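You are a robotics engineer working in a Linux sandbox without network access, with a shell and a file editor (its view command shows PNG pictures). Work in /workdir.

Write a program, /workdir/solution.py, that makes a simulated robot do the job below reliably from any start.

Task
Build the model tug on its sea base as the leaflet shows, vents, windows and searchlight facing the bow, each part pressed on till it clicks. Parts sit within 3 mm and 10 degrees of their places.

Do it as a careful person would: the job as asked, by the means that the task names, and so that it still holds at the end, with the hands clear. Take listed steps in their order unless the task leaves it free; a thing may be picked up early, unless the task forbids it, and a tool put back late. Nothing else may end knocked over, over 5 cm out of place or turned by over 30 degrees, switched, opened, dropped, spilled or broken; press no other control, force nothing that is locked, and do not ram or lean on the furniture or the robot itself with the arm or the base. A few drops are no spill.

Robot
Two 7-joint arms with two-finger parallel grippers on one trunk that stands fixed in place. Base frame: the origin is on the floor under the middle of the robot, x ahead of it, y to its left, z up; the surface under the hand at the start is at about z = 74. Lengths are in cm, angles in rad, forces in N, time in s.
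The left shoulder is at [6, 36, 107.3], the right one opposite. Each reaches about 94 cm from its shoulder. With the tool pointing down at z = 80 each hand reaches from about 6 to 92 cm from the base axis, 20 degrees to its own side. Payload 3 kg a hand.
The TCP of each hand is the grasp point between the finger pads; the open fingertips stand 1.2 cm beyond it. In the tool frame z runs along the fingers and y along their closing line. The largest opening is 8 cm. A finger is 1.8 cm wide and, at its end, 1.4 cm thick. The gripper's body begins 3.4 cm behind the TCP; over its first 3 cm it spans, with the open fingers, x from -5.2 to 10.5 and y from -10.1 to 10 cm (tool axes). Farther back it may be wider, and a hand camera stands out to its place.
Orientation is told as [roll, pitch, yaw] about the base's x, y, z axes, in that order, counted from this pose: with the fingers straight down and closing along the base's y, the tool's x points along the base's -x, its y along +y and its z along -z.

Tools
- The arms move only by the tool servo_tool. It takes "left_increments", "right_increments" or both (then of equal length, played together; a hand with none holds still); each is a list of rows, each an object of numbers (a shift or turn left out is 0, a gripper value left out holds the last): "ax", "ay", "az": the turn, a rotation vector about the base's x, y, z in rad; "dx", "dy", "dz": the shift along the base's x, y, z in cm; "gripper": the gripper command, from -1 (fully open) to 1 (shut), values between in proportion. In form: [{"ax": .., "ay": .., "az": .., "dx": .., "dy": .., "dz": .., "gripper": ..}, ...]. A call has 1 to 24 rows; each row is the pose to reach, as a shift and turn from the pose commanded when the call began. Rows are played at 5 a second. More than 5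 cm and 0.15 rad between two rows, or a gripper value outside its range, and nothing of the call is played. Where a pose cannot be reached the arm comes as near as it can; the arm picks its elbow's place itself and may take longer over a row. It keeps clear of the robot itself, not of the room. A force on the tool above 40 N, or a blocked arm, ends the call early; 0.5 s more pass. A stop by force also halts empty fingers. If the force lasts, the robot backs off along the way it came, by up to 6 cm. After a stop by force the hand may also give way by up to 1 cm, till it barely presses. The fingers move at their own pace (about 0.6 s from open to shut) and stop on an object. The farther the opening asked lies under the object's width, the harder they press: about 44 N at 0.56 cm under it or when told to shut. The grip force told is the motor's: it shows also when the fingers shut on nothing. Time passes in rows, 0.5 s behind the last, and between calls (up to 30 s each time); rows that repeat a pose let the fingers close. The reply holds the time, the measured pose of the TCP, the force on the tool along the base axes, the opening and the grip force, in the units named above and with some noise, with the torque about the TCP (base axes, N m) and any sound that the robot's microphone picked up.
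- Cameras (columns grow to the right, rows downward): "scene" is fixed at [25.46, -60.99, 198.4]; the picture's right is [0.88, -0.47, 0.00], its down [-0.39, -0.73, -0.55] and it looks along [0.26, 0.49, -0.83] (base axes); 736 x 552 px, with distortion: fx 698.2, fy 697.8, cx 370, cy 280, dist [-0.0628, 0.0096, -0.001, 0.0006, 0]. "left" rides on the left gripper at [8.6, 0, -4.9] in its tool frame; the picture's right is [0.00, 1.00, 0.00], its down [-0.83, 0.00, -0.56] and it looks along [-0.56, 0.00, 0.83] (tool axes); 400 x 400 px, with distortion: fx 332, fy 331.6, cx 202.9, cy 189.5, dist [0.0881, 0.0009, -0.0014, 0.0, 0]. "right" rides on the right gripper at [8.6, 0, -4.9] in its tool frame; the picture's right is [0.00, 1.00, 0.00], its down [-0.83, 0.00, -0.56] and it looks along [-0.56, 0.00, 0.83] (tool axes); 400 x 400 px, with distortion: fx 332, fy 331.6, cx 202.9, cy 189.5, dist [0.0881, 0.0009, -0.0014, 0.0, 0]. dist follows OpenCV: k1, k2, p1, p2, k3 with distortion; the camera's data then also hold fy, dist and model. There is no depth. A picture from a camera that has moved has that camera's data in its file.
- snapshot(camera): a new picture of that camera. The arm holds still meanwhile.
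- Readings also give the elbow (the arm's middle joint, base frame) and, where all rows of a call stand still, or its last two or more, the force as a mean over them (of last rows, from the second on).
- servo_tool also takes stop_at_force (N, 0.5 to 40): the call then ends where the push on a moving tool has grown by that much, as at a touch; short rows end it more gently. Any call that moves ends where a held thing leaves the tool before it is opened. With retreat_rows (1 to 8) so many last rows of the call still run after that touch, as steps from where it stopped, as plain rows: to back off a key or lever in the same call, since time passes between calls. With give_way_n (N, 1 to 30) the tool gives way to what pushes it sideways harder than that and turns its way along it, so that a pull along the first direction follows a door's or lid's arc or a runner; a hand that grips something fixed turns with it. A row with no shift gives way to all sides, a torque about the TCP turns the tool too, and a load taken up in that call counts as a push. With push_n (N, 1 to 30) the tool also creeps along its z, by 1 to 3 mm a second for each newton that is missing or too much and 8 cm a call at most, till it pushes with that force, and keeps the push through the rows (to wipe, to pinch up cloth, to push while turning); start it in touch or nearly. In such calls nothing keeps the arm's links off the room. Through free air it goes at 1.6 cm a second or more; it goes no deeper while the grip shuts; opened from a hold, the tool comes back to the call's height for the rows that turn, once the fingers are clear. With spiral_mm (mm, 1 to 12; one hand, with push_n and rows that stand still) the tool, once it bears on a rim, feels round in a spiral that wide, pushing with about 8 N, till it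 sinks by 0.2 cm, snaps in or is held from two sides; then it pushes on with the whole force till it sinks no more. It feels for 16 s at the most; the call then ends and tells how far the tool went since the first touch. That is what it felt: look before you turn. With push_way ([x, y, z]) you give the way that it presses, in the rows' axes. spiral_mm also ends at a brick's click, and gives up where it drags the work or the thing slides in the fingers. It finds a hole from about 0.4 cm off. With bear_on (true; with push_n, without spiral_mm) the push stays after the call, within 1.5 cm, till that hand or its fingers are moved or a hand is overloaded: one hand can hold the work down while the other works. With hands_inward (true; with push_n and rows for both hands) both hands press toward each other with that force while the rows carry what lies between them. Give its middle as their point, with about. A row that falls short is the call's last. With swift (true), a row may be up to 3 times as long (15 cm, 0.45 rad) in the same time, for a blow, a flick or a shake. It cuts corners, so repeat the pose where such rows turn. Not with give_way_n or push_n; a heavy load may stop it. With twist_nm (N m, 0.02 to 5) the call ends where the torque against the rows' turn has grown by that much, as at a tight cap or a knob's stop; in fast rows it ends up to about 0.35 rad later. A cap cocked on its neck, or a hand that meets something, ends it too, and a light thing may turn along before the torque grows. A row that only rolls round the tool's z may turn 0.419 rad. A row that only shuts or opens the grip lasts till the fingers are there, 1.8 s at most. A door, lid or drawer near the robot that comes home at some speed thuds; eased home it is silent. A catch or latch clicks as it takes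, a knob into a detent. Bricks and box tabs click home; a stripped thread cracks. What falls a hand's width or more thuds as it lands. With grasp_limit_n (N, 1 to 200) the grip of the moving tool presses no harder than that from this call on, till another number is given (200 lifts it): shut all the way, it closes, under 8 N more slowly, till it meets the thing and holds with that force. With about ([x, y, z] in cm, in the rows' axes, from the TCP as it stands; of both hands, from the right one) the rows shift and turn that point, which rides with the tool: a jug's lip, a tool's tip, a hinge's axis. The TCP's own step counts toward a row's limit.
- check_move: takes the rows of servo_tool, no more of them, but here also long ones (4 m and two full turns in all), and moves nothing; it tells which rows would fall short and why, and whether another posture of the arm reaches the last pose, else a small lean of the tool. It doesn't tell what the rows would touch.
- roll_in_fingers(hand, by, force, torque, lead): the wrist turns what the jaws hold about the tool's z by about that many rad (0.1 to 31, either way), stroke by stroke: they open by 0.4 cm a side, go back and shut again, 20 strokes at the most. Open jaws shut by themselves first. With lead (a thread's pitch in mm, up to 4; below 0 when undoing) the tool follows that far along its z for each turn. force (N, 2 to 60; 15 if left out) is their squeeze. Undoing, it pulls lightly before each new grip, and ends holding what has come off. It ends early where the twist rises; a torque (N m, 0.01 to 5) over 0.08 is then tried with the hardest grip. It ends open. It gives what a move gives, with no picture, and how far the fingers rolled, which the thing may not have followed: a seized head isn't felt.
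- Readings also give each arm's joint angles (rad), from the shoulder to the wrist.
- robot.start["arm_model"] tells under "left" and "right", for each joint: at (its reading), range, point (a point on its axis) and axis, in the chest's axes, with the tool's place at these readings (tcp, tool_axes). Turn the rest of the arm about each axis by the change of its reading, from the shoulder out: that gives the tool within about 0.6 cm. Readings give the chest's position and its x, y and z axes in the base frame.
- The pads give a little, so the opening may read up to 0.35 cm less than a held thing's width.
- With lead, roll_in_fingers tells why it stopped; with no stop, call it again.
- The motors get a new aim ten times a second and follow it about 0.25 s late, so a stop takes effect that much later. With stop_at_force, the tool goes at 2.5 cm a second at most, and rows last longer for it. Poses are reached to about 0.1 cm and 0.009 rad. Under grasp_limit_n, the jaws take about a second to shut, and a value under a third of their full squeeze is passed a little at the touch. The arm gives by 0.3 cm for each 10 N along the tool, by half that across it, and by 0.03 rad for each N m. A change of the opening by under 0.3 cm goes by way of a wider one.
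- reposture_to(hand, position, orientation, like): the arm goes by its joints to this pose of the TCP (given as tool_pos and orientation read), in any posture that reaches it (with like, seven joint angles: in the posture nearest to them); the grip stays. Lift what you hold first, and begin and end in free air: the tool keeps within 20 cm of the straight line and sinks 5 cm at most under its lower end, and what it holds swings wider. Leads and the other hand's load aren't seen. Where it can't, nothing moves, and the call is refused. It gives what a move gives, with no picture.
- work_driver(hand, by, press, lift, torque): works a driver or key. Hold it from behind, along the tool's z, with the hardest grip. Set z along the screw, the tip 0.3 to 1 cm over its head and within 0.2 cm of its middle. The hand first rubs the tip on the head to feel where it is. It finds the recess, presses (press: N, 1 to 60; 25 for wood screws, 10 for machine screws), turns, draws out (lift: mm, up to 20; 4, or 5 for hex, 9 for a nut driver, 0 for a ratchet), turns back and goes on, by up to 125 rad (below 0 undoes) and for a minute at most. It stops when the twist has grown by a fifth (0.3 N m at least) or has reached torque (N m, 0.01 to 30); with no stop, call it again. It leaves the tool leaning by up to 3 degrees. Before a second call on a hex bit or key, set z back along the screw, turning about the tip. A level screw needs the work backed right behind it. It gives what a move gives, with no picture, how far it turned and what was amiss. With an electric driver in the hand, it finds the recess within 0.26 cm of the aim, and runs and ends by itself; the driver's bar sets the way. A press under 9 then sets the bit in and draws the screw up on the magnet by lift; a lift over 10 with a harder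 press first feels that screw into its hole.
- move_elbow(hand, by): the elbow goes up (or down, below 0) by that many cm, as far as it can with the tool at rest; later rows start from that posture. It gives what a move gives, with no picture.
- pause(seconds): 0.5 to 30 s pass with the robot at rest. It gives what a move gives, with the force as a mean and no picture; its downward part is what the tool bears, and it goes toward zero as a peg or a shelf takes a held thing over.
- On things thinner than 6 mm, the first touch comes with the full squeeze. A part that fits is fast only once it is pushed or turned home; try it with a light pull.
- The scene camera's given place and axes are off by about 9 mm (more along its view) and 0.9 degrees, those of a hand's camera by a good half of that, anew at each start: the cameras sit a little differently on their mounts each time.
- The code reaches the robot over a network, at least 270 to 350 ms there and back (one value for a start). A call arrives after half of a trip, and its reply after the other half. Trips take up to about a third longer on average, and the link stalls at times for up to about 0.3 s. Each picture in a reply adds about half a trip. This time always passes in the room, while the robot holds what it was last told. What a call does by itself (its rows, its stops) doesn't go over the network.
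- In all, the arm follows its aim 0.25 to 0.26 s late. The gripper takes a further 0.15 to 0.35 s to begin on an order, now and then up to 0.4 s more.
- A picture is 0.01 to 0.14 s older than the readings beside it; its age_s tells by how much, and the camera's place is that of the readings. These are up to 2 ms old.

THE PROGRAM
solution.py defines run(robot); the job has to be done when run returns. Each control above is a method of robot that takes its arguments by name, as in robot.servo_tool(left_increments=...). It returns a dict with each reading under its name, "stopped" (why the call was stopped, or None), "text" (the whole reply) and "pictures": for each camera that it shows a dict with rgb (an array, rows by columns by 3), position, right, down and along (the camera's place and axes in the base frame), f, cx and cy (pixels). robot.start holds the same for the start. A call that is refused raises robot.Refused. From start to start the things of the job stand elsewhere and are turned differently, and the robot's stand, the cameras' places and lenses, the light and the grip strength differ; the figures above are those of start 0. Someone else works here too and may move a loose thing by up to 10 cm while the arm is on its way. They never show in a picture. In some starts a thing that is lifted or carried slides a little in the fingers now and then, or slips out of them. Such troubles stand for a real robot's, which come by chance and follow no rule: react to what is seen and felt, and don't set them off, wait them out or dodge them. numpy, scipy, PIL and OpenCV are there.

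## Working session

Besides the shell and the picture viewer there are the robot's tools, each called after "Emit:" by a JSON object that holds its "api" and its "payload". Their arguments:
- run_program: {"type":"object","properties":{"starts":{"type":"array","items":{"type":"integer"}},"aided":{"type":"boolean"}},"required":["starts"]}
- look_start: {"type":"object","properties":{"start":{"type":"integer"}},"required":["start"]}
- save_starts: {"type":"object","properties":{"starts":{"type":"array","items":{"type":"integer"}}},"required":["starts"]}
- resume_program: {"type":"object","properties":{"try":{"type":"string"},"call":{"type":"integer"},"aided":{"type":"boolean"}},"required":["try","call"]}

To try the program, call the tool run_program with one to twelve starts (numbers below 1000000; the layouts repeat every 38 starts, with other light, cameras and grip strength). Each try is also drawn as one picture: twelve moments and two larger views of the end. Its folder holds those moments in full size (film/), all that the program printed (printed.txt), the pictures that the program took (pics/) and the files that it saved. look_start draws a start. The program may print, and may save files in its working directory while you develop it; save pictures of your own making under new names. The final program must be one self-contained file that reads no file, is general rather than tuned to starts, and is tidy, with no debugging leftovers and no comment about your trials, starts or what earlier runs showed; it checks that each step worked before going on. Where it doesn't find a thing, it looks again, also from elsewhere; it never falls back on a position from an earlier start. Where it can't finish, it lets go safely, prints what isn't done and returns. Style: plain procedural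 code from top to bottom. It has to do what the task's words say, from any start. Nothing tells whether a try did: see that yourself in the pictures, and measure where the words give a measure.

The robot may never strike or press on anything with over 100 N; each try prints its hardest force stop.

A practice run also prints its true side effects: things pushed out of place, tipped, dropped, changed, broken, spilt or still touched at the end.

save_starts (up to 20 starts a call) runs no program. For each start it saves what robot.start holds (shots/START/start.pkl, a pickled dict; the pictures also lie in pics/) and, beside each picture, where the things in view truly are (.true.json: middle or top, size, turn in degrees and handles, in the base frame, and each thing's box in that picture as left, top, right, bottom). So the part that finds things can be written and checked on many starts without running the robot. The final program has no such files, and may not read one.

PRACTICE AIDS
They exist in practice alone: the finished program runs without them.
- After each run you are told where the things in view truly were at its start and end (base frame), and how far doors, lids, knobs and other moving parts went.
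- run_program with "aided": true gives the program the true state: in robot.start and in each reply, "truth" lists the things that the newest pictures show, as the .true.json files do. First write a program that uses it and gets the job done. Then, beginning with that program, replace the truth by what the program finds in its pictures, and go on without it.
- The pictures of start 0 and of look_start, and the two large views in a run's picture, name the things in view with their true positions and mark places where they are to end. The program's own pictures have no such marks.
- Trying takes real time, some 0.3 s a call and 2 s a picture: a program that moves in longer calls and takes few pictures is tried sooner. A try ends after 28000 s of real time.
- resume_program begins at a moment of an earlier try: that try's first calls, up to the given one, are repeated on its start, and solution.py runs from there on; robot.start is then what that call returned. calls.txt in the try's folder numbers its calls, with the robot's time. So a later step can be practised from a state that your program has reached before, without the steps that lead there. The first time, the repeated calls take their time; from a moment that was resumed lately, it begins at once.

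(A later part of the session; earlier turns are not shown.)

```bash
cd /workdir && wc -l src/*.py && cat build.sh && cat src/h_job.py
```

```text
  162 src/a_head.py
  128 src/b_parts.py
  124 src/c_arm.py
   54 src/d_see.py
  122 src/e_fit.py
  278 src/f_room.py
  368 src/g_plan.py
  661 src/h_job.py
 1897 total
#!/bin/bash
# build.sh [dev [LIMIT [DROPS]]]: joins src/*.py into solution.py; with "dev" the logging tail is added
cd /workdir; cat src/*.py > solution.py
[ "$1" = dev ] && { printf '\n\n_LIMIT = %s\n_DROPS = dict(%s)\n' "${2:-1600}" "$3"; cat dev/tail.py; } >> solution.py
python3 -c "exec(open('solution.py').read())" && wc -l solution.py


# ---------------------------------------------------------------- looking round

LOOK_Z = 103.0
SURVEY = [(38, 44, -1.2), (44, 30, 0.0), (37, 24, 0.0), (42, 10, 0.0), (52, 10, 0.9), (70, 8, 0.1), (71, 32, -0.1),
          (60, 38, -1.2)]
# Views from over the table's sides tell how tall the things there are.
OUTLOOKS = [(48, 53, -0.5), (68, 50, -1.35)]
# Views along the table's near edge, where only a part that has rolled there can be.
EDGE_VIEWS = [(36, 26, -1.7), (33, 6, -1.3), (35, -8, -1.7)]
# Ways to look at a point: their cost, how much farther off the camera is, and how much steeper than usual it looks.
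SLANTS = [(0, 0, -0.1), (0.1, 0, -0.35), (0.2, 7, -0.25), (0.3, 7, -0.4), (0.4, 0, 0.2), (0.6, 3, 0.45)]
# The certainty from which a part counts as seen; much else looks like the pale ones.
SURE = {kind: 0.24 for kind in GRIPS} | {"deckhouse": 0.45, "vent": 0.35, "roof": 0.38}


def look(hand):
    return read_table(take_view(hand))


def park(hand):
    """Takes a hand out of the way, and its arm back to an easy posture. Tells whether it got there."""
    def there():
        return np.linalg.norm(tool_pose(hand)[:3, 3] - pose[:3, 3]) < 2

    pose, key = park_pose(hand), f"{hand}_joint angles"
    if there():
        return True
    if travel(hand, pose, 8) if "others" in job else move(hand, pose, width=8):
        if np.abs(np.subtract(rig["reading"][key], rig["easy"].setdefault(hand, rig["reading"][key]))).max() < 0.6:
            return True
    elif not move(hand, shifted(tool_pose(hand), UP * (LOOK_Z - tool_pose(hand)[2, 3])), stop_at_force=8):
        return False
    try:
        note(rig["robot"].reposture_to(hand=hand, position=pose[:3, 3].tolist(), orientation=[0, 0, -0.9 * SIDE[hand]],
                                       like=rig["easy"].get(hand, rig["start"][key])))
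    except rig["robot"].Refused:
        pass
    return there()


def get_ready(hand):
    """Gives an empty hand the work: parks the other one, and this one too if its shoulder is wound up near a stop."""
    job["hand"] = hand
    return park(OTHER[hand]) and (np.abs(rig["reading"][f"{hand}_joint angles"][:3]).max() < 1.6 or park(hand))


def can_look(hand, pose):
    return reach_to_spare(hand, pose) > 0.5 and (
        "others" not in job or clearances(hand, pose, hand_boxes(8), obstacles()).min() > 1.2)


def look_from(hand, poses):
    """Views from those of the poses that the hand gets to."""
    go, views = travel if "others" in job else move, []
    for pose in poses:
        if park(OTHER[hand]) and can_look(hand, pose):
            if go(hand, pose, width=8) or (park(hand) and go(hand, pose, width=8)):
                views.append(look(hand))
    return views


def look_round(target, distance, hand=None):
    """Views of a point from three sides: from the robot's side, unless the boat hides it from there."""
    hand = hand or ("left" if target[1] > 0 else "right")
    heading, choices, chosen = np.arctan2(*(target - shoulder(hand))[1::-1]), [], []
    for yaw, (cost, farther, pitch) in product(np.arange(-6, 7) * 0.45, SLANTS):
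        pose = aimed_at(hand, target, distance + farther, heading + yaw, pitch)
        if can_look(hand, pose):
            choices.append((yaw, cost + 4 * (not can_see(hand, pose, target + 0.3 * UP)), pose))
    for wish in (0, -0.9, 0.9):
        if choices:
            chosen.append(min(choices, key=lambda choice: choice[1] + abs(choice[0] - wish)))
            choices = [choice for choice in choices if abs(choice[0] - chosen[-1][0]) > 0.2]
    return look_from(hand, [pose for _, _, pose in sorted(chosen, key=first)])


def look_down_on(target, distance, pitches):
    """Views of a point from all round, three from each hand."""
    return [view for hand in HANDS[::-1] for view in look_from(hand, [
        aimed_at(hand, target, distance, wrist_window(hand, target)[0] + SIDE[hand] * yaw, pitch)
        for yaw, pitch in zip((-1.9, 0, 1.9), pitches)])]


def survey(aside=0, viewpoints=SURVEY):
    """Views of the whole table from both hands; aside varies the viewpoints."""
    return [view for hand in HANDS for view in look_from(hand, [
        tool_at((x - 3 * aside, SIDE[hand] * (y + 3 * aside), LOOK_Z), SIDE[hand] * (yaw - 0.3 * aside))
        for x, y, yaw in viewpoints])]


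def calibrate(views):
    """Finds the sea base, and on it how each camera truly sits on its hand. Adds its views to the others."""
    guess = guess_base(views)
    if guess is None:
        return None
    views += look_down_on(guess[:3, 3] + 2 * UP, 28, (0.15, 0, 0.15))
    guess, fits = guess_base(views), []
    for yaw in (0, np.pi):
        rig["trim"] = {hand: np.eye(4) for hand in HANDS}
        fit = fit_pose(MODELS["base"], guess @ upright(0, 0, 0, yaw), views, (), (30, 20, 12, 6, 3, 2), trimmed=HANDS)
        fits.append((*fit, rig["trim"]))
    pose, share, rig["trim"] = max(fits, key=second)
    return pose if share > 0.68 else None


def calibrate_closely(views):
    """Refines the base's pose and the cameras' mounts with close views of the sea from opposite sides."""
    target = carry(job["base"], (7, -1.5, 2.4))
    for hand in HANDS:
        middle, _ = wrist_window(hand, target)
        views = views + look_from(hand, [aimed_at(hand, target, 15, middle + yaw) for yaw in (-1.6, 0, 1.6)])
    job["base"] = fit_pose(MODELS["base"], job["base"], views, scene_without()[1:], (6, 3, 2, 2), trimmed=HANDS)[0]


def lie_near(kind, pose, other):
    return np.linalg.norm(carry(pose - other, MODELS[kind]["middle"])) < 6


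def search(part, views, guess=None):
    """Where some views show a part, anywhere or near a guessed pose: (certainty, pose), the best first."""
    kind, middle, others = part["kind"], MODELS[part["kind"]]["middle"], scene_without(part)
    region, hints = ~covered(others[1:], GRID, 0), [job["base"] @ upright(*job["seat"], 0)] * (not part["pressed"])
    if guess is not None:
        region &= np.linalg.norm(GRID - carry(guess, middle)[:2], axis=2) < 5
        hints.append(guess)
    if part["last"] is None:
        found = search_standing(kind, views, others)
    else:
        found = search_fallen(kind, views, others, region, job["foreign"] & (GRID[..., 0] > TABLE_FRONT + 3), hints)
    return [(certainty, pose) for certainty, pose in found if (guess is None or lie_near(kind, pose, guess))
            and not covered(others[1:2], carry(pose, [middle])[:, :2], 0)[0]]


def map_table():
    """Looks over the table till it knows the base, the leaflet's stand and all else that stands there."""
    views = [read_table(view_of(hand, rig["start"]["pictures"][hand])) for hand in HANDS]
    for attempt in range(3):
        views += survey(attempt)
        job["base"] = calibrate(views)
        job["leaflet"] = None if job["base"] is None else find_leaflet(views, [(job["boat"], job["base"])])
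        if job["leaflet"] is not None:
            break
        views = []
    else:
        return False
    for part in sorted(job["loose"], key=lambda part: -MODELS[part["kind"]]["radius"]):
        spot(part, views, search(part, views))
    job["others"] = other_things(views + survey(0, OUTLOOKS), scene_without())
    taken, seen = carve(views, at_height(GRID, TABLE_Z + 0.6))
    job["foreign"] = cv2.dilate((taken & ~covered(scene_without(), GRID, 2.5)).astype(np.uint8), np.ones((5, 5))) > 0
    bare = (~taken | covered(scene_without()[2:], GRID, 3)) & (seen > 1) & (np.abs(GRID - (67, 0)) < (22, 47)).all(2)
    job["bare"] = cv2.erode(bare.astype(np.uint8), np.ones((15, 15))) > 0
    calibrate_closely(views)
    return True


def spot(part, views, found):
    """Takes the best of what a search found in some views for the part, if it is sure enough, and tells so."""
    kind = part["kind"]
    if found and found[0][0] > SURE[kind]:
        part.update(pose=found[0][1], socket=False,
                    views=views_of(MODELS[kind], found[0][1], views, (job["boat"], job["base"]))[:4])
    return part["pose"] is not None


def sweeps(part):
    """Sets of views in which to seek a part: of where it last was, of the boat and of the whole table."""
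    last, middle = part["last"], job["base"][:3, 3] + 3 * UP
    on_boat = last is not None and covered(scene_without()[:1], last[None, :2], 2)[0]
    if on_boat:
        yield look_down_on(middle, 31, (0.25, 0.25, 0.25))
    if last is not None:
        yield look_round(np.r_[last[:2], TABLE_Z], 36)
    yield survey(0, SURVEY + OUTLOOKS)
    yield survey(1)
    yield survey(0, EDGE_VIEWS)
    yield look_down_on(middle, 34, (0.4, 0.1, 0.4) if on_boat else (0.25, 0.25, 0.25))
    yield survey(-1)


def claim(part):
    """Strikes a part from the other things on the table, if it had been overlooked and counted among them."""
    scene = [(MODELS[part["kind"]], part["pose"])]
    if part["last"] is None or (part["origin"] is None and job["foreign"][covered(scene, GRID, 0.3)].mean() > 0.6):
        job["others"] = job["others"][~covered(scene, job["others"][:, :2], 2.5)]
        job["foreign"] &= ~covered(scene, GRID, 3.5)


def seek(part):
    """Looks for a part, however it may lie, and makes sure of it from close by. Tells whether it was found."""
    kind, model = part["kind"], MODELS[part["kind"]]
    for views in sweeps(part):
        found = [pose for certainty, pose in search(part, views) if certainty > 0.4 * SURE[kind]]
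        for _ in range(3):
            if not found:
                break
            close = look_round(carry(found[0], model["middle"]), 19 + 1.2 * model["radius"])
            if spot(part, close, search(part, close, found[0])):
                claim(part)
                return True
            found = [pose for pose in found if not lie_near(kind, pose, found[0])]
    return False


def recheck(part, view):
    """Refits a loose part to a close view, and tells whether it is still about where it was."""
    kind, others, level = part["kind"], scene_without(part), tilt_of(part["pose"]) < 0.01
    if not can_see(view["hand"], view["tool"], carry(part["pose"], MODELS[kind]["middle"]) + 0.5 * UP):
        return True
    pose, share = fit_pose(MODELS[kind], part["pose"], [view], others, WIDE)
    moved = np.linalg.norm((pose - part["pose"])[:3, 3])
    if share < max(0.25, 0.3 + 0.15 * level - 0.1 * len(part["failed"])) or (kind == "hull" and moved > 0.8):
        part.update(last=part["pose"][:3, 3], pose=None)
        return False
    part["views"] = [view] + part["views"] * int(moved < 0.4)
    pose = settle(kind, pose, part["views"], others)[1]
    if kind in ROUND and level:
        pose = upright(*pose[:3, 3], yaw_of(part["pose"]))
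    change, part["pose"] = inverse(part["pose"]) @ pose, pose
    return np.linalg.norm(change[:3, 3]) < 0.8 and np.linalg.norm(turn_vector(change)) < 0.2


def fit_boat(pose, views, others=(), reaches=(9, 4, 2, 2)):
    return fit_pose(job["boat"], pose, views, [*scene_without()[1:], *others], reaches, (1, 1, 1e-4, 1e-5, 1e-5, 0.1))


def refit_boat(views, others=()):
    """Refits the boat to some views, and tells whether they show it about where it was."""
    pose, share = fit_boat(job["base"], views, others)
    shown = share > (0.3 if np.linalg.norm((pose - job["base"])[:3, 3]) < 0.25 else 0.5)
    if shown:
        job["base"] = pose
    return shown


def search_boat(views):
    """Where some views show the boat, if it has not been moved far: (pose, the share of its edges that fit)."""
    places = job["base"][:3, 3] + at_height(np.mgrid[-14:15, -14:15].reshape(2, -1).T, 0)
    found = rough_poses(job["boat"], np.eye(4), places, np.ones(len(places)), views, scene_without()[1], 3, (2, 0.2))
    starts = [pose @ upright(0, 0, 0, yaw) for _, pose in found for yaw in (0, np.pi)]
    return max((fit_boat(start, views, (), (30, 20, 12, 6, 3, 2)) for start in [job["base"], *starts]), key=second)


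def find_boat(hand):
    """Looks for the boat round where it last was, and tells whether it is there."""
    middle = job["base"][:3, 3]
    for distance, enough in ((40, 0.6), (46, 0.55), (36, 0.45)):
        pose, share = search_boat(look_round(middle, distance, hand))
        if share > enough:
            job["base"] = pose
            return True
    return False


# ---------------------------------------------------------------- handling a part

# How far a part may have moved as the fingers shut on it, and since: across them, along their closing line and up.
SHUTTING = (0.15, 0.15, 0.02, 0.003, 0.003, 0.02)
SLIDING = (0.02, 0.05, 0.4, 0.005, 0.02, 0.01)


def refit_held(part, view, doubt):
    """Refits how a part lies in the fingers, if the view shows it well enough."""
    kind, fits = part["kind"], []
    # In the hand's shade the grey roof may look brighter or darker than what lies behind it.
    view = dict(view, either_way=kind == "roof")
    for slide in (0, 0.35, 0.7) if doubt is SLIDING else (0,):
        pose, share = fit_pose(MODELS[kind], shifted(view["tool"] @ part["held"], -slide * UP), [view],
                               scene_without(part), (12, 6, 3, 2), (*doubt[:5], 1e-4 if kind in ROUND else doubt[5]),
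                               turn(UP * yaw_of(view["tool"])))
        fits.append((share - 0.1 * slide, pose))
    share, pose = max(fits, key=first)
    if share > 0.42:
        part["held"] = inverse(view["tool"]) @ pose


def back_off(hand, width, nudge=0):
    """Opens the fingers and draws them back along themselves, after a nudge to the side to which the hand leans."""
    set_opening(hand, min(width, 8))
    if nudge:
        move(hand, shifted(tool_pose(hand), -nudge * tool_pose(hand)[:3, 2] * (1, 1, 0)), pace=0.06, stop_at_force=4)
    move(hand, shifted(tool_pose(hand), -3.5 * tool_pose(hand)[:3, 2]), pace=0.3)


def grasp(part, plan):
    """Shuts the fingers on a part by a planned grip, after a last close look. Tells whether they have it."""
    hand, grip, wide, tool = plan["hand"], plan["grip"], plan["width"] + GAP, part["pose"] @ plan["grip"]
    top = cloud(MODELS[part["kind"]], part["pose"])[:, 2].max() - tool[2, 3]
    before = [tool @ pose_of((0, 0, back)) for back in np.linspace((top + 3.5) / tool[2, 2], -3, 4)]
    if get_ready(hand) and travel(hand, max(before, key=lambda pose: reach_to_spare(hand, pose) > 0), wide):
        if recheck(part, look(hand)):
            tool = part["pose"] @ grip
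            if (move(hand, tool @ pose_of((0, 0, -0.8)), stop_at_force=6)
                    and move(hand, tool, pace=0.07, stop_at_force=6)):
< truncated lines 312-358 >
...  coloured = (tones[..., 1:] @ hue / (hue @ hue) > 0.5).astype(np.uint8)
    outlines = cv2.findContours(coloured, cv2.RETR_EXTERNAL, cv2.CHAIN_APPROX_NONE)[0]
    if not outlines:
        return None
    face = cv2.fillConvexPoly(np.zeros_like(coloured), cv2.convexHull(max(outlines, key=cv2.contourArea)), 1)
    face = cv2.erode(face, cv2.getStructuringElement(cv2.MORPH_ELLIPSE, (17, 17))) > 0
    if not face.any():
        return None
    dark = face & (tones[..., 0] < np.median(tones[face, 0]) - 0.15)
    count, patches, stats, _ = cv2.connectedComponentsWithStats(dark.astype(np.uint8))
    if count < 2:
        return None
    hole = square[patches == 1 + stats[1:, cv2.CC_STAT_AREA].argmax()] @ (1, 1j)
    hole -= hole.mean()
    corners = np.sum(hole ** 4) / np.sum(np.abs(hole) ** 4)
    return np.angle(-corners) / 4 if abs(corners) > 0.25 and 0.4 < len(hole) * 0.025 ** 2 < 1.4 else None


def read_socket(hand, part):
    """Shows a round part's underside to the other hand, to learn how its socket is turned. Tells whether it did."""
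    for lean in (0.9, 1.25, 1.5):
        plan = holds(hand, part) and not part["socket"] and plan_showing(hand, part, lean)
        if plan and park(OTHER[hand]) and travel(hand, plan[0]):
            if move(hand, plan[1], pace=0.7) and travel(OTHER[hand], plan[2]):
                yaw = socket_yaw(part, look(OTHER[hand]), tool_pose(hand) @ part["held"])
                if yaw is not None:
                    part.update(held=part["held"] @ upright(0, 0, 0, yaw), socket=True)
            if park(OTHER[hand]):
                move(hand, plan[0], pace=0.7)
    return part["socket"]


def push_down(hand, force):
    """Pushes straight down, giving way to the sides, till something clicks or the tool sinks no more."""
    clicks = rig["heard"].count("snap")
    for _ in range(5):
        height = tool_pose(hand)[2, 3]
        servo(hand, [{}] * 10, push_n=force, push_way=[0, 0, -1], give_way_n=1)
        if rig["heard"].count("snap") > clicks or tool_pose(hand)[2, 3] > height - 0.08:
            break


def let_go(hand, part):
    nudge = 4 * (held_edgewise(part["kind"], part["held"]) and holds(hand, part))
    part.update(held=None, last=tool_pose(hand)[:3, 3])
    back_off(hand, part["width"] + RELEASE_GAP, nudge)


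def put_down(hand, part):
    """Lets a held part go on a free place of the table, as upright as the grip allows, or else where it was taken."""
    _, release, fall, stance = best_release(part["kind"], part["held"], part["width"])
    spot_there = plan_rest(hand, part, release, stance)
    choices = [] if spot_there is None else [(spot_there @ release, spot_there @ stance)]
    for tool, pose in choices + [(part["origin"] @ inverse(part["held"]), part["origin"])]:
        if holds(hand, part) and travel(hand, shifted(tool, HOVER * UP)):
            held = part["held"]
            if stands(part["origin"]):
                refit_held(part, look(hand), SLIDING)
            slid = max(0, (tool @ (held - part["held"]))[2, 3])
            move(hand, shifted(tool, UP * (max(0, slid - fall) + 0.3 * (fall < 0.1))), pace=0.1, stop_at_force=3)
            if fall < 0.1:
                push_down(hand, 2)
            let_go(hand, part)
            if stands(part["origin"]) and tilt_of(pose) < 0.02:
                part.update(pose=upright(*pose[:3, 3], yaw_of(pose)), views=[])
            return
    move(hand, shifted(tool_pose(hand), UP * (TABLE_Z - tool_pose(hand)[2, 3]) * holds(hand, part)), stop_at_force=2)
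    let_go(hand, part)


# ---------------------------------------------------------------- pressing parts on

SHIFTS = [(0, 0), (0.15, 0), (-0.15, 0), (0, 0.15), (0, -0.15)]
FARTHER_SHIFTS = [(0.3, 0), (-0.3, 0), (0.2, 0.2), (-0.2, -0.2), (0.2, -0.2), (-0.2, 0.2)]
TWISTS = [0.07, -0.07, 0.14, -0.14]


def open_joints():
    """How many of the parts on the boat have not been heard to click, or have popped loose since."""
    return len(job["built"]) - rig["heard"].count("snap") + rig["heard"].count("pop")


def offsets_to_try(kind, depths):
    """Shifts and twists with which to feel for a peg. The twists are tried where the part came down deepest."""
    yield from ((shift, 0) for shift in SHIFTS)
    yield from ((min(depths, key=depths.get), twist) for twist in TWISTS if kind not in LONG)
    yield from ((shift, 0) for shift in FARTHER_SHIFTS)


def line_up(hand, part):
    """Looks at a held part and the boat under it, and tells whether the boat is still about where it was."""
    view = look(hand)
    refit_held(part, view, SLIDING)
    load = [(MODELS[part["kind"]], view["tool"] @ part["held"])]
    if part["kind"] not in LONG and refit_boat([view], load):
        return True
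    load.append((hand_model(opening(hand)), view["tool"]))
    pose, share = fit_boat(job["base"], [look(OTHER[hand])], load)
    return share > 0.4 and np.linalg.norm((pose - job["base"])[:3, 3]) < 1


def press_on(hand, part, place):
    """Lines a held part up over its place on the boat and pushes it onto its peg. Tells whether it went on."""
    def over(height, shift=(0, 0), twist=0.0):
        tool = shifted(job["base"] @ place @ upright(0, 0, 0, twist), height * UP) @ inverse(part["held"])
        return shifted(tool, turn(UP * yaw_of(tool)) @ (*shift, 0))

    def height():
        return tool_pose(hand)[2, 3] - over(0)[2, 3]

    def clicked():
        return rig["heard"].count("snap") > clicks and (all_closed or height() < clear - 0.35)

    def goes_on(shift, twist):
        if kind == "roof":
            # Clicked home while held, the roof would jerk the wheelhouse loose: fingertips press it on later.
            move(hand, over(0.28, shift, twist), pace=0.01, give_way_n=1, stop_at_force=3)
            return height() < 0.43
        push_down(hand, force)
        if kind in LONG and height() > 0.3 and not clicked():
            servo(hand, [{}] * 6, push_n=force + 4, push_way=[0, 0, -1], spiral_mm=3)
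        elif height() < clear - 0.55 and not clicked():
            push_down(hand, 1.5 * force)
        return height() < 0.25

    kind, depths, clicks, all_closed = part["kind"], {}, rig["heard"].count("snap"), open_joints() <= 0
    force, clear = PUSH.get(kind, LIGHT_PUSH), PEG_HEIGHTS[kind] + 0.3
    for found_anew in (False, True):
        if not (park(OTHER[hand]) and travel(hand, over(HOVER))):
            return clicked()
        if line_up(hand, part) or found_anew:
            break
        if not find_boat(OTHER[hand]):
            return False
    for shift, twist in offsets_to_try(kind, depths):
        arrived = holds(hand, part) and move(hand, over(clear, shift, twist), pace=0.15, stop_at_force=4)
        if (arrived and goes_on(shift, twist)) or clicked():
            return True
        if not arrived:
            break
        depths[shift] = min(height(), depths.get(shift, np.inf))
        move(hand, shifted(tool_pose(hand), (clear - height()) * UP), pace=0.15)
    move(hand, shifted(tool_pose(hand), 1.5 * UP), pace=0.3)
    return False


def set_built(built):
    job["built"] = built
    job["boat"] = make_model(SOLIDS["base"] + [(carry(place, points), colour) for kind, place in built
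                                               for points, colour in SOLIDS[kind]])


def count_as_built(part, place):
    set_built([*job["built"], (part["kind"], place)])
    job["loose"] = [other for other in job["loose"] if other is not part]


def dropped_onto_peg(part):
    """Whether a loose part sits on its own peg, so that it only has to be pressed."""
    offset, count = inverse(job["base"] @ upright(*job["seat"], 0)) @ part["pose"], SYMMETRY.get(part["kind"], 1)
    twist = 0 if part["kind"] in ROUND else abs(wrap(count * yaw_of(offset))) / count
    return np.linalg.norm(offset[:3, 3]) < 0.35 and tilt_of(offset) < 0.1 and twist < 0.2 and not part["pressed"]


def seat_part(hand, part):
    """Seats a held part and lets it go, unless there is too little room for the hand. Tells whether it is on."""
    for _ in range(2):
        if part["kind"] in ROUND and not (part["socket"] or read_socket(hand, part)):
            break
        cost, place = best_seat(hand, part["held"], part["kind"], part["width"], obstacles(part))
        if cost > job["tightest"] + 1 or not holds(hand, part):
            break
        if press_on(hand, part, place):
            let_go(hand, part)
            count_as_built(part, place)
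            return True
        part.update(socket=False, tried=True)
    return False


def fit_part(kind):
    """Brings a loose part of a kind to its seat, with as many new tries as it needs. Tells whether it is on."""
    part = min((part for part in job["loose"] if part["kind"] == kind),
               key=lambda part: (part["pose"] is None, part["last"] is None))
    for job["tightest"] in (4, 6, 8, 10):
        by_detour = REGRIP + next_grips(dict(part, socket=True), np.eye(4), obstacles(part))[0][0]
        if by_detour < HOPELESS:
            break
    for _ in range(24):
        if part["baffled"] > 2 or (part["pose"] is None and not seek(part)):
            return False
        if dropped_onto_peg(part):
            count_as_built(part, upright(*job["seat"], 0))
            return True
        standing = stands(part["pose"])
        plan = best_grip(part, part["pose"], grips_for(kind, part["pose"]), obstacles(part), standing * by_detour)
        dearest = (9 if kind in LONG and standing else 40 if kind in ROUND else 21) + 3 * part["drags"]
        if (plan is None or plan["cost"] > dearest or len(part["failed"]) > 2) and drag(part):
            continue
        if plan is None:
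            job["foreign"] |= covered([(MODELS[kind], part["pose"])], GRID, 2)
            part.update(pose=None, baffled=part["baffled"] + 1)
            continue
        hand = plan["hand"]
        if kind in LONG and standing:
            yaw = coordinates(hand, job["base"] @ upright(*job["seat"], 0) @ plan["grip"])[3]
            views = look_from(hand, [aimed_at(hand, carry(job["base"], job["seat"]), 20, yaw)])
            if not (refit_boat(views) or find_boat(hand)):
                return False
        if pick_up(part, plan) and standing:
            if seat_part(hand, part):
                return True
            job["tightest"] += holds(hand, part)
        if part["held"] is not None and holds(hand, part):
            put_down(hand, part)
            if part.pop("tried", False) or not standing:
                part.update(pose=None, in_vain=[*part["in_vain"], (hand, plan["grip"])])
        elif part["held"] is not None:
            let_go(hand, part)
    return False


def touch(kind, place, factor):
    """Presses on a part of the boat with the fingertips. Gives how much too high it stands (0 if not reached)."""
    pinching = kind == "wheelhouse" and any(other == "roof" for other, _ in job["built"])
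    plan = plan_touch(kind, place, PINCH if pinching else TOUCHES[kind])
    if plan is None:
        return 0
    hand, tool, width = plan
    over = shifted(tool, (3.6 if pinching else 2.2) * UP)
    if not (get_ready(hand) and travel(hand, over, width)):
        return 0
    arrived = move(hand, tool if pinching else shifted(tool, 0.45 * UP), pace=0.08, stop_at_force=2)
    if pinching and arrived:
        servo(hand, rows_from(np.eye(4), [np.eye(4)] * 8, 0), grasp_limit_n=15, give_way_n=1)
    push_down(hand, factor * PUSH.get(kind, LIGHT_PUSH))
    height = tool_pose(hand)[2, 3] - tool[2, 3]
    if pinching:
        set_opening(hand, width)
    move(hand, shifted(tool_pose(hand), (over[2, 3] + 0.3 - tool_pose(hand)[2, 3]) * UP), pace=0.3)
    return 0 if pinching else height


def loose_part(kind, last=None):
    """What is known of a loose part. One that comes with a last place has been pressed on there in vain."""
    return dict(kind=kind, pose=None, last=last, origin=None, held=None, socket=False, failed=[], in_vain=[],
                baffled=0, drags=0, pressed=last is not None)


def close_joints(allowed):
    """Presses on the boat's parts till no more joints are open than allowed: first on the newest and on those that
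    carry others. A part that turns out not to sit on its peg counts as loose again."""
    entries = job["built"][::-1]
    likely = [k for k, (kind, _) in enumerate(entries) if k == 0 or kind in CARRIERS]
    for group in (likely, [k for k in range(len(entries)) if k not in likely]):
        for factor, k in product((1, 1.5), group):
            kind, place = entries[k]
            if open_joints() <= allowed:
                return
            if abs(touch(kind, place, factor)) > 0.4 and open_joints() > allowed and (k == 0 or kind not in CARRIERS):
                set_built([entry for entry in job["built"] if entry is not entries[k]])
                job["loose"].append(loose_part(kind, (job["base"] @ place)[:3, 3]))
                return


# ---------------------------------------------------------------- the job

def steps_left():
    return [step for step in STEPS if not any(np.allclose(place[:3, 3], step[2]) for _, place in job["built"])]


def build():
    """Fits the parts in the leaflet's order, and sees to it that each joint has clicked."""
    for _ in range(2 * len(STEPS)):
        _, kind, job["seat"] = steps_left()[0]
        still_open = max(0, open_joints())
        if not fit_part(kind):
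            return
        close_joints(still_open)
        if not steps_left():
            close_joints(0)
        if not steps_left():
            return


def stand_back():
    """Takes both hands well clear of the boat, and tells whether their cameras show it as it was built."""
    middle, views = job["base"][:3, 3] + 5 * UP, []
    for hand in [hand for hand in HANDS if park(hand)]:
        way = middle - park_pose(hand)[:3, 3]
        if travel(hand, aimed_at(hand, middle, 50, np.arctan2(way[1], way[0]), -0.2)):
            views.append(look(hand))
    return refit_boat(views)


def run(robot):
    rig.update(robot=robot, start=robot.start, reading={}, pose={}, heard=[], table={}, easy={},
               trim={hand: np.eye(4) for hand in HANDS})
    note(robot.start)
    rig["mount"] = {hand: inverse(tool_pose(hand)) @ camera_frame(robot.start["pictures"][hand]) for hand in HANDS}
    job.clear()
    job.update(hand=None, seat=STEPS[0][2], loose=[loose_part(kind) for _, kind, _ in STEPS])
    set_built([])
    if not map_table():
        print("Not done: the sea base or the leaflet was not found.")
        return
    try:
        build()
    except robot.Refused as refusal:
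        print("The robot refused a move:", refusal)
        if load_of(job["hand"]):
            put_down(job["hand"], load_of(job["hand"]))
    in_view = stand_back()
    if steps_left():
        print("Not done:", ", ".join(name for name, _, _ in steps_left()))
    elif open_joints() > 0:
        print("Not done: a joint has not clicked.")
    elif not in_view:
        print("All joints have clicked, but the last look does not show the boat where it was built.")
```

```bash
cd /workdir && cat src/f_room.py
```

```text
# ---------------------------------------------------------------- what stands on the table

TONES = np.float32([[1 / 3, 1, 0], [1 / 3, -1, 1], [1 / 3, 0, -1]])


def read_table(view):
    """Adds a view's tones (brightness and two hues, all as logs against the table's) and its bare table."""
    logs = np.log(cv2.GaussianBlur(view["rgb"].astype(np.float32), (0, 0), 0.8) + 6)
    tones = logs @ TONES
    soft = cv2.GaussianBlur(logs, (0, 0), 1.0)
    smooth = np.hypot(cv2.Sobel(soft, -1, 1, 0), cv2.Sobel(soft, -1, 0, 1)).max(2) / 8 < 0.028
    rows, columns = smooth.shape
    pixels = np.mgrid[0:rows:4, 0:columns:4][::-1].reshape(2, -1).T
    own = render(fingers_in(view), camera_of(view)[:3, 3], rays_through(view, pixels))[0] < np.inf
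    view["hidden"] = cv2.resize(cv2.dilate(own.reshape(rows // 4, -1).astype(np.uint8), np.ones((5, 5))),
                                (columns, rows)) > 0
    grey = smooth & ~view["hidden"] & (np.abs(tones[..., 1:] + 0.08).max(2) < 0.2)
    spots = on_plane(view, pixels, TABLE_Z)
    usual = grey[::4, ::4].ravel() & (np.abs(spots[:, :2] - (62, 0)) < (26, 34)).all(1)
    if usual.sum() > 150:
        rig["table"][view["hand"]] = np.median(tones[::4, ::4].reshape(-1, 3)[usual], axis=0)
    view["tones"] = tones = tones - rig["table"].get(view["hand"], np.median(tones[grey], axis=0))
    like = grey & (np.abs(tones[..., 1:]).max(2) < 0.09) & (np.abs(tones[..., 0] - 0.1) < 0.9)
    _, patches, stats, _ = cv2.connectedComponentsWithStats(cv2.erode(like.astype(np.uint8), np.ones((3, 3))))
    large = stats[:, cv2.CC_STAT_AREA] > (8 * view["lens"][0, 0] / (camera_of(view)[2, 3] - TABLE_Z)) ** 2
    view["bare"] = large[patches] & (patches > 0)
    return view


CELL = 0.3
TABLE_FRONT = 40  # nearer than this the robot's own shade and body get into the pictures
GRID = np.moveaxis(np.mgrid[24.4:104:CELL, -58:58:CELL], 0, -1)


def sample(view, key, points):
    """A view's map at the pixels of some points, and which of them the view shows."""
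    pixels = project(view, points)
    shown = inside(view, pixels, 1)
    columns, rows = np.moveaxis(np.where(shown[..., None], pixels + 0.5, 0).astype(int), -1, 0)
    return view[key][rows, columns], shown & ~view["hidden"][rows, columns]


def at_height(places, z):
    return np.concatenate([places, np.full((*places.shape[:-1], 1), z)], -1)


def guess_base(views):
    """The sea base's rough pose, bow either way, from where the views see blue at the sea's height."""
    blue, seen = np.zeros((2, *GRID.shape[:2]))
    for view in views:
        tones, shown = sample(view, "tones", at_height(GRID, TABLE_Z + 2.4))
        blue, seen = blue + (shown & (tones[..., 1] < -0.1)), seen + shown
    sea = cv2.blur((blue > 0.5 * np.maximum(seen, 2)).astype(np.float32), (5, 5)) > 0.5
    sea = cv2.morphologyEx(sea.astype(np.uint8), cv2.MORPH_CLOSE, np.ones((5, 5)))
    count, patches, stats, _ = cv2.connectedComponentsWithStats(sea)
    if count < 2 or stats[1:, cv2.CC_STAT_AREA].max() * CELL ** 2 < 200:
        return None
    places = GRID[patches == 1 + stats[1:, cv2.CC_STAT_AREA].argmax()]
    way = np.linalg.eigh(np.cov(places.T))[1][:, 1]
    return upright(*places.mean(0), TABLE_Z, np.arctan2(way[1], way[0]))


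def carve(views, points):
    """Which points no view looks through to the bare table, and how many views show each."""
    free, seen = np.zeros(points.shape[:-1], bool), np.zeros(points.shape[:-1], int)
    for view in views:
        bare, shown = sample(view, "bare", points)
        free, seen = free | (bare & shown), seen + shown
    return ~free & (seen > 0), seen


def covered(scene, places, margin):
    """Which places on the table lie under the things of a scene."""
    under = np.zeros(places.shape[:-1], bool)
    for model, pose in scene:
        sides = ConvexHull(carry(pose, model["corners"])[:, :2]).equations
        near = np.linalg.norm(places - carry(pose, model["middle"])[:2], axis=-1) < model["radius"] + margin
        under[near] |= (places[near] @ sides[:, :2].T + sides[:, 2]).max(1) < margin
    return under


def skin_of(model, count):
    """Points spread over a model's outside, and the faces that they lie on."""
    chance, points, faces = np.random.default_rng(0), [], []
    for way in unit(block(-1, 1, -1, 1, -0.8, 0.8)):
        origin = model["middle"] + 5 * model["radius"] * way
        rays = unit(chance.uniform(model["low"], model["high"], (count, 3)) - origin)
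        depth, face = cast(model, np.eye(4), origin, rays)
        points.extend(origin + rays[face >= 0] * depth[face >= 0, None])
        faces.extend(face[face >= 0])
    chosen = chance.permutation(len(points))[:count]
    return np.array(points)[chosen], np.array(faces)[chosen]


def alike(tones, colours):
    """How well tones in a picture match expected colours, from 0 to 1."""
    expected = np.log(colours + 0.02) @ TONES
    spread = np.maximum((0.42, 0.17, 0.2), np.abs(expected) * (0, 0.4, 0.3))
    return np.exp(-0.5 * (((tones - expected) / spread) ** 2).sum(-1))


def likeness(model, pose, views, others):
    """How well the views show a thing in its colours at a pose, with bare table round it; from 0 to 1."""
    inner, outer = [0.0], [0.5]
    for view in views:
        outline = project(view, carry(pose, model["corners"]))
        low, high = outline.min(0) - 8, outline.max(0) + 8
        pixels = np.mgrid[low[0]:high[0]:44j, low[1]:high[1]:44j].reshape(2, -1).T.round().astype(int)
        pixels = pixels[inside(view, pixels)]
        pixels = pixels[~view["hidden"][pixels[:, 1], pixels[:, 0]]]
        if len(pixels):
            origin, rays = camera_of(view)[:3, 3], rays_through(view, pixels)
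            (depth, colours), behind = render([(model, pose)], origin, rays), render(others, origin, rays)[0]
            tones = view["tones"][pixels[:, 1], pixels[:, 0]]
            match = alike(tones, colours)
            inner.extend(match[depth < behind])
            outer.extend(np.abs(tones[np.isinf(depth) & np.isinf(behind), 1:]).max(1) < 0.1)
    return np.mean(inner) * (0.5 + 0.5 * np.mean(outer))


def views_of(model, pose, views, boat):
    """The views that show a thing past the boat, the nearest first."""
    middle = carry(pose, model["middle"])
    showing = [view for view in views
               if sample(view, "bare", middle)[1] and in_sight(*boat, camera_of(view)[:3, 3], middle + 0.5 * UP)[0]]
    return sorted(showing, key=lambda view: np.linalg.norm(camera_of(view)[:3, 3] - middle))


def colour_scores(model, stance, yaws, places, views, boat):
    """How well the views show the model's colours, for each yaw and each place. Pixels may come with weights."""
    points, faces = skin_of(model, 110)
    normals = model["planes"][faces, :3] @ stance[:3, :3].T
    points, colours = carry(stance, points), lit(model["colours"][faces], normals[:, 2])
    scores, counts = np.zeros((2, len(yaws), len(places)))
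    for view in views:
        eye = camera_of(view)[:3, 3]
        shown = np.flatnonzero(sample(view, "bare", places)[1] & in_sight(*boat, eye, places + UP))
        for i, yaw in enumerate(yaws if len(shown) else ()):
            facing = unit(eye - places[shown]) @ turn(UP * yaw) @ normals.T > 0.25
            kept = facing.any(0)
            tones, seen = sample(view, "tones", places[shown, None] + points[kept] @ turn(UP * yaw).T)
            seen &= facing[:, kept]
            scores[i, shown] += (alike(tones[..., :3], colours[kept]) * tones[..., 3:].prod(-1) * seen).sum(1)
            counts[i, shown] += seen.sum(1)
    return scores / (counts + 25)


def rough_poses(model, stance, places, weights, views, boat, count, apart):
    """Up to so many (score, pose) in a stance, at the places where the model's colours show best. Two of them differ
    by a distance or a turn, as apart gives them."""
    corners, found = carry(stance, model["corners"]), []
    yaws = np.arange(0, 2 * np.pi, min(1.6 / np.ptp(corners[corners[:, 2] < 4, :2], axis=0).max(), 0.8))
    kept = np.argsort(-colour_scores(model, stance, yaws[::4], places, views, boat).max(0) * weights)[:120]
    places = places[kept]
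    scores = colour_scores(model, stance, yaws, places, views, boat) * weights[kept]
    while len(found) < count and scores.max(initial=0) > 0.08:
        i, k = np.unravel_index(scores.argmax(), scores.shape)
        found.append((scores[i, k], upright(*places[k], yaws[i]) @ stance))
        scores[np.outer(np.abs(wrap(yaws - yaws[i])) < apart[1],
                        np.linalg.norm(places - places[k], axis=1) < apart[0])] = 0
    return found


def swung(model, pose, yaw, shift=(0, 0)):
    """A thing's pose once it is turned about its middle and shifted along the table."""
    middle = carry(pose, model["middle"])
    return upright(*middle + (*shift, 0), yaw) @ shifted(pose, -middle)


# A poor fit is tried again from these turns and shifts.
JOLTS = [(0.4, (0.4, 0.4)), (0.4, (-0.4, -0.4)), (-0.4, (0.4, -0.4)), (-0.4, (-0.4, 0.4))]


def best_fits(kind, poses, views, others, anyhow=False):
    """Fits a part from some rough poses: (certainty, pose), the best first."""
    found = sorted((settle(kind, pose, views, others, anyhow) for pose in poses), key=first)
    for certainty, pose in found[-2:]:
        if 0.08 < certainty < 0.35:
            found += [settle(kind, swung(MODELS[kind], pose, *jolt), views, others, anyhow) for jolt in JOLTS]
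    return sorted(found, key=first, reverse=True)


def search_standing(kind, views, others):
    """Where the views show a part that stands by itself on the table. The first of the other things is the boat."""
    model = MODELS[kind]
    taken, seen = carve(views, at_height(GRID, TABLE_Z + 0.6))
    taken &= ~covered(others, GRID, 0.8)
    size = np.ptp(model["corners"][model["corners"][:, 2] < 4], axis=0)
    radius = int((np.hypot(*size[:2]) / 2 + 1.8) / CELL)
    ring = cv2.circle(np.zeros((2 * radius + 1, 2 * radius + 1)), (radius, radius), radius, 1)
    alone = 1 - cv2.filter2D(taken.astype(float), -1, ring / ring.sum())
    depth = cv2.distanceTransform(taken.astype(np.uint8), cv2.DIST_L2, 3) * CELL
    likely = (depth > 0.3 * min(*size[:2], model["high"][2])) & (alone > 0.55) & (seen > 1)
    if size[:2].min() > 3:
        likely[::2], likely[:, ::2] = False, False
    found = rough_poses(model, np.eye(4), at_height(GRID[likely], TABLE_Z), alone[likely], views, others[0], 4, (2, 4))
    found = best_fits(kind, [pose for _, pose in found], views, others)
    return [(certainty, pose) for certainty, pose in found if len(views_of(model, pose, views, others[0])) > 1]


def weighted(view, scene):
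    """A view in which each pixel's tones come with a weight: the less like the known scene, the more it counts."""
    rows, columns = view["bare"].shape
    pixels = np.mgrid[0:rows:2, 0:columns:2][::-1].reshape(2, -1).T
    colours = render(scene, camera_of(view)[:3, 3], rays_through(view, pixels + 0.5))[1]
    known = alike(cv2.resize(view["tones"], None, fx=0.5, fy=0.5), colours.reshape(rows // 2, -1, 3))
    return dict(view, tones=np.dstack([view["tones"], cv2.resize(1 - 0.75 * known, (columns, rows))]))


def search_fallen(kind, views, others, region, foreign, hints):
    """Where in a region of the grid the views show a part, however it lies on the table or the boat. Among foreign
    things it is sought only standing. The hinted poses are tried too."""
    model, boat, found = MODELS[kind], others[0], []
    places, foreign, eye = at_height(GRID[region], TABLE_Z), foreign[region], boat[1][:3, 3] + 1e4 * UP
    places[:, 2] = np.maximum(TABLE_Z, eye[2] - cast(*boat, eye, unit(places - eye))[0])
    shades = np.vstack([lit(np.unique(model["colours"], axis=0), np.array(upward)) for upward in (0, 0.6, 1)])
    marked, presence, count = [weighted(view, others) for view in views], 0, 0
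    for view in marked:
        tones, shown = sample(view, "tones", places + 0.6 * UP)
        eye = camera_of(view)[:3, 3]
        shown &= in_sight(*boat, eye, places + 0.6 * UP) & (np.linalg.norm(places - eye, axis=1) < 55)
        presence, count = presence + shown * tones[:, 3] * alike(tones[:, None, :3], shades).max(1), count + shown
    presence *= (count > 1) * (1 - 0.3 * foreign) / (count + 0.5)
    likely = np.argsort(-presence)[:int(400 * model["radius"])][::1 + int(model["radius"] / 3)]
    for stance in stances_of(kind):
        kept = likely[(presence[likely] > 0.1) & ~(foreign[likely] & (tilt_of(stance) > 0))]
        found += rough_poses(model, stance, places[kept], np.ones(len(kept)), marked, boat, 8, (1.0, 0.7))
    for k, (score, pose) in enumerate(sorted(found, key=first, reverse=True)[:30]):
        pose, share = fit_pose(model, pose, views_of(model, pose, views, boat)[:3], others, (10, 5, 2))
        found[k] = (score * share, pose)
    return best_fits(kind, [pose for _, pose in sorted(found[:30], key=first)[-4:]] + hints, views, others, True)


def find_leaflet(views, others):
    """The pose of the leaflet's stand: a wide block at the back, with bare table before and beside it."""
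    taken, seen = carve(views, at_height(GRID, TABLE_Z + 0.6))
    ahead, aside = np.mgrid[-40:41, -84:85] * CELL
    block_part = (ahead > -0.8) & (np.abs(aside) < 22.8)
    border = (ahead > -3) & ~block_part
    evidence = np.where((seen > 0) & ~covered(others, GRID, 0.8), 2.0 * taken - 1, 0)
    scores = cv2.filter2D(evidence, -1, block_part / block_part.sum() - border / border.sum(),
                          borderType=cv2.BORDER_CONSTANT)
    if scores.max() < 1:
        return None
    x, y = GRID.reshape(-1, 2)[scores.argmax()]
    views = [view for view in views if sample(view, "bare", np.array([x, y, TABLE_Z + 4]))[1]]
    # Things that stand close before it look like a part of its block, so its front may lie farther back.
    fits = [fit_pose(MODELS["leaflet"], upright(x + back, y, TABLE_Z, 0), views, others, (6, 3, 2))
            for back in np.arange(-0.5, 10, 0.8)]
    return max(fits, key=second)[0]


def other_things(views, known):
    """Points that fill whatever else may stand on the table."""
    taken = carve(views, at_height(GRID, TABLE_Z + 0.6))[0] & (GRID[..., 0] > TABLE_FRONT)
    taken = cv2.morphologyEx(taken.astype(np.uint8), cv2.MORPH_OPEN, np.ones((3, 3))) > 0
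    places = GRID[::3, ::3][taken[::3, ::3] & ~covered(known, GRID[::3, ::3], 2.5)]
    columns = np.stack([at_height(places, TABLE_Z + z) for z in np.arange(2.5, 21, 1.2)])
    filled, seen = carve(views, columns)
    return columns[np.logical_and.accumulate(filled | (seen == 0))]


def settle(kind, pose, views, others, anyhow=False):
    """Fits a loose part to the views, trying it turned as well, and if asked also tilted: (certainty, pose)."""
    model, fits = MODELS[kind], []
    views = views_of(model, pose, views, others[0])[:5]
    large = kind in LONG or any(np.linalg.norm((camera_of(view) - pose)[:3, 3]) < 28 for view in views)
    for quarter in LOOKALIKES.get(kind, (0,)) if tilt_of(pose) < 0.45 else (0, 2):
        fitted, share = fit_pose(model, swung(model, pose, quarter * np.pi / 2), views, others,
                                 WIDE if large else NARROW)
        fits.append((share * likeness(model, fitted, views, others), fitted))
    if anyhow:
        fitted, share = fit_pose(model, max(fits, key=first)[1], views, others, (8, 5, 3, 2), ANYHOW)
        fitted = shifted(fitted, UP * max(0, TABLE_Z - carry(fitted, model["corners"])[:, 2].min()))
        fits.append((0.82 * share * likeness(model, fitted, views, others), fitted))
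    return max(fits, key=first)
```

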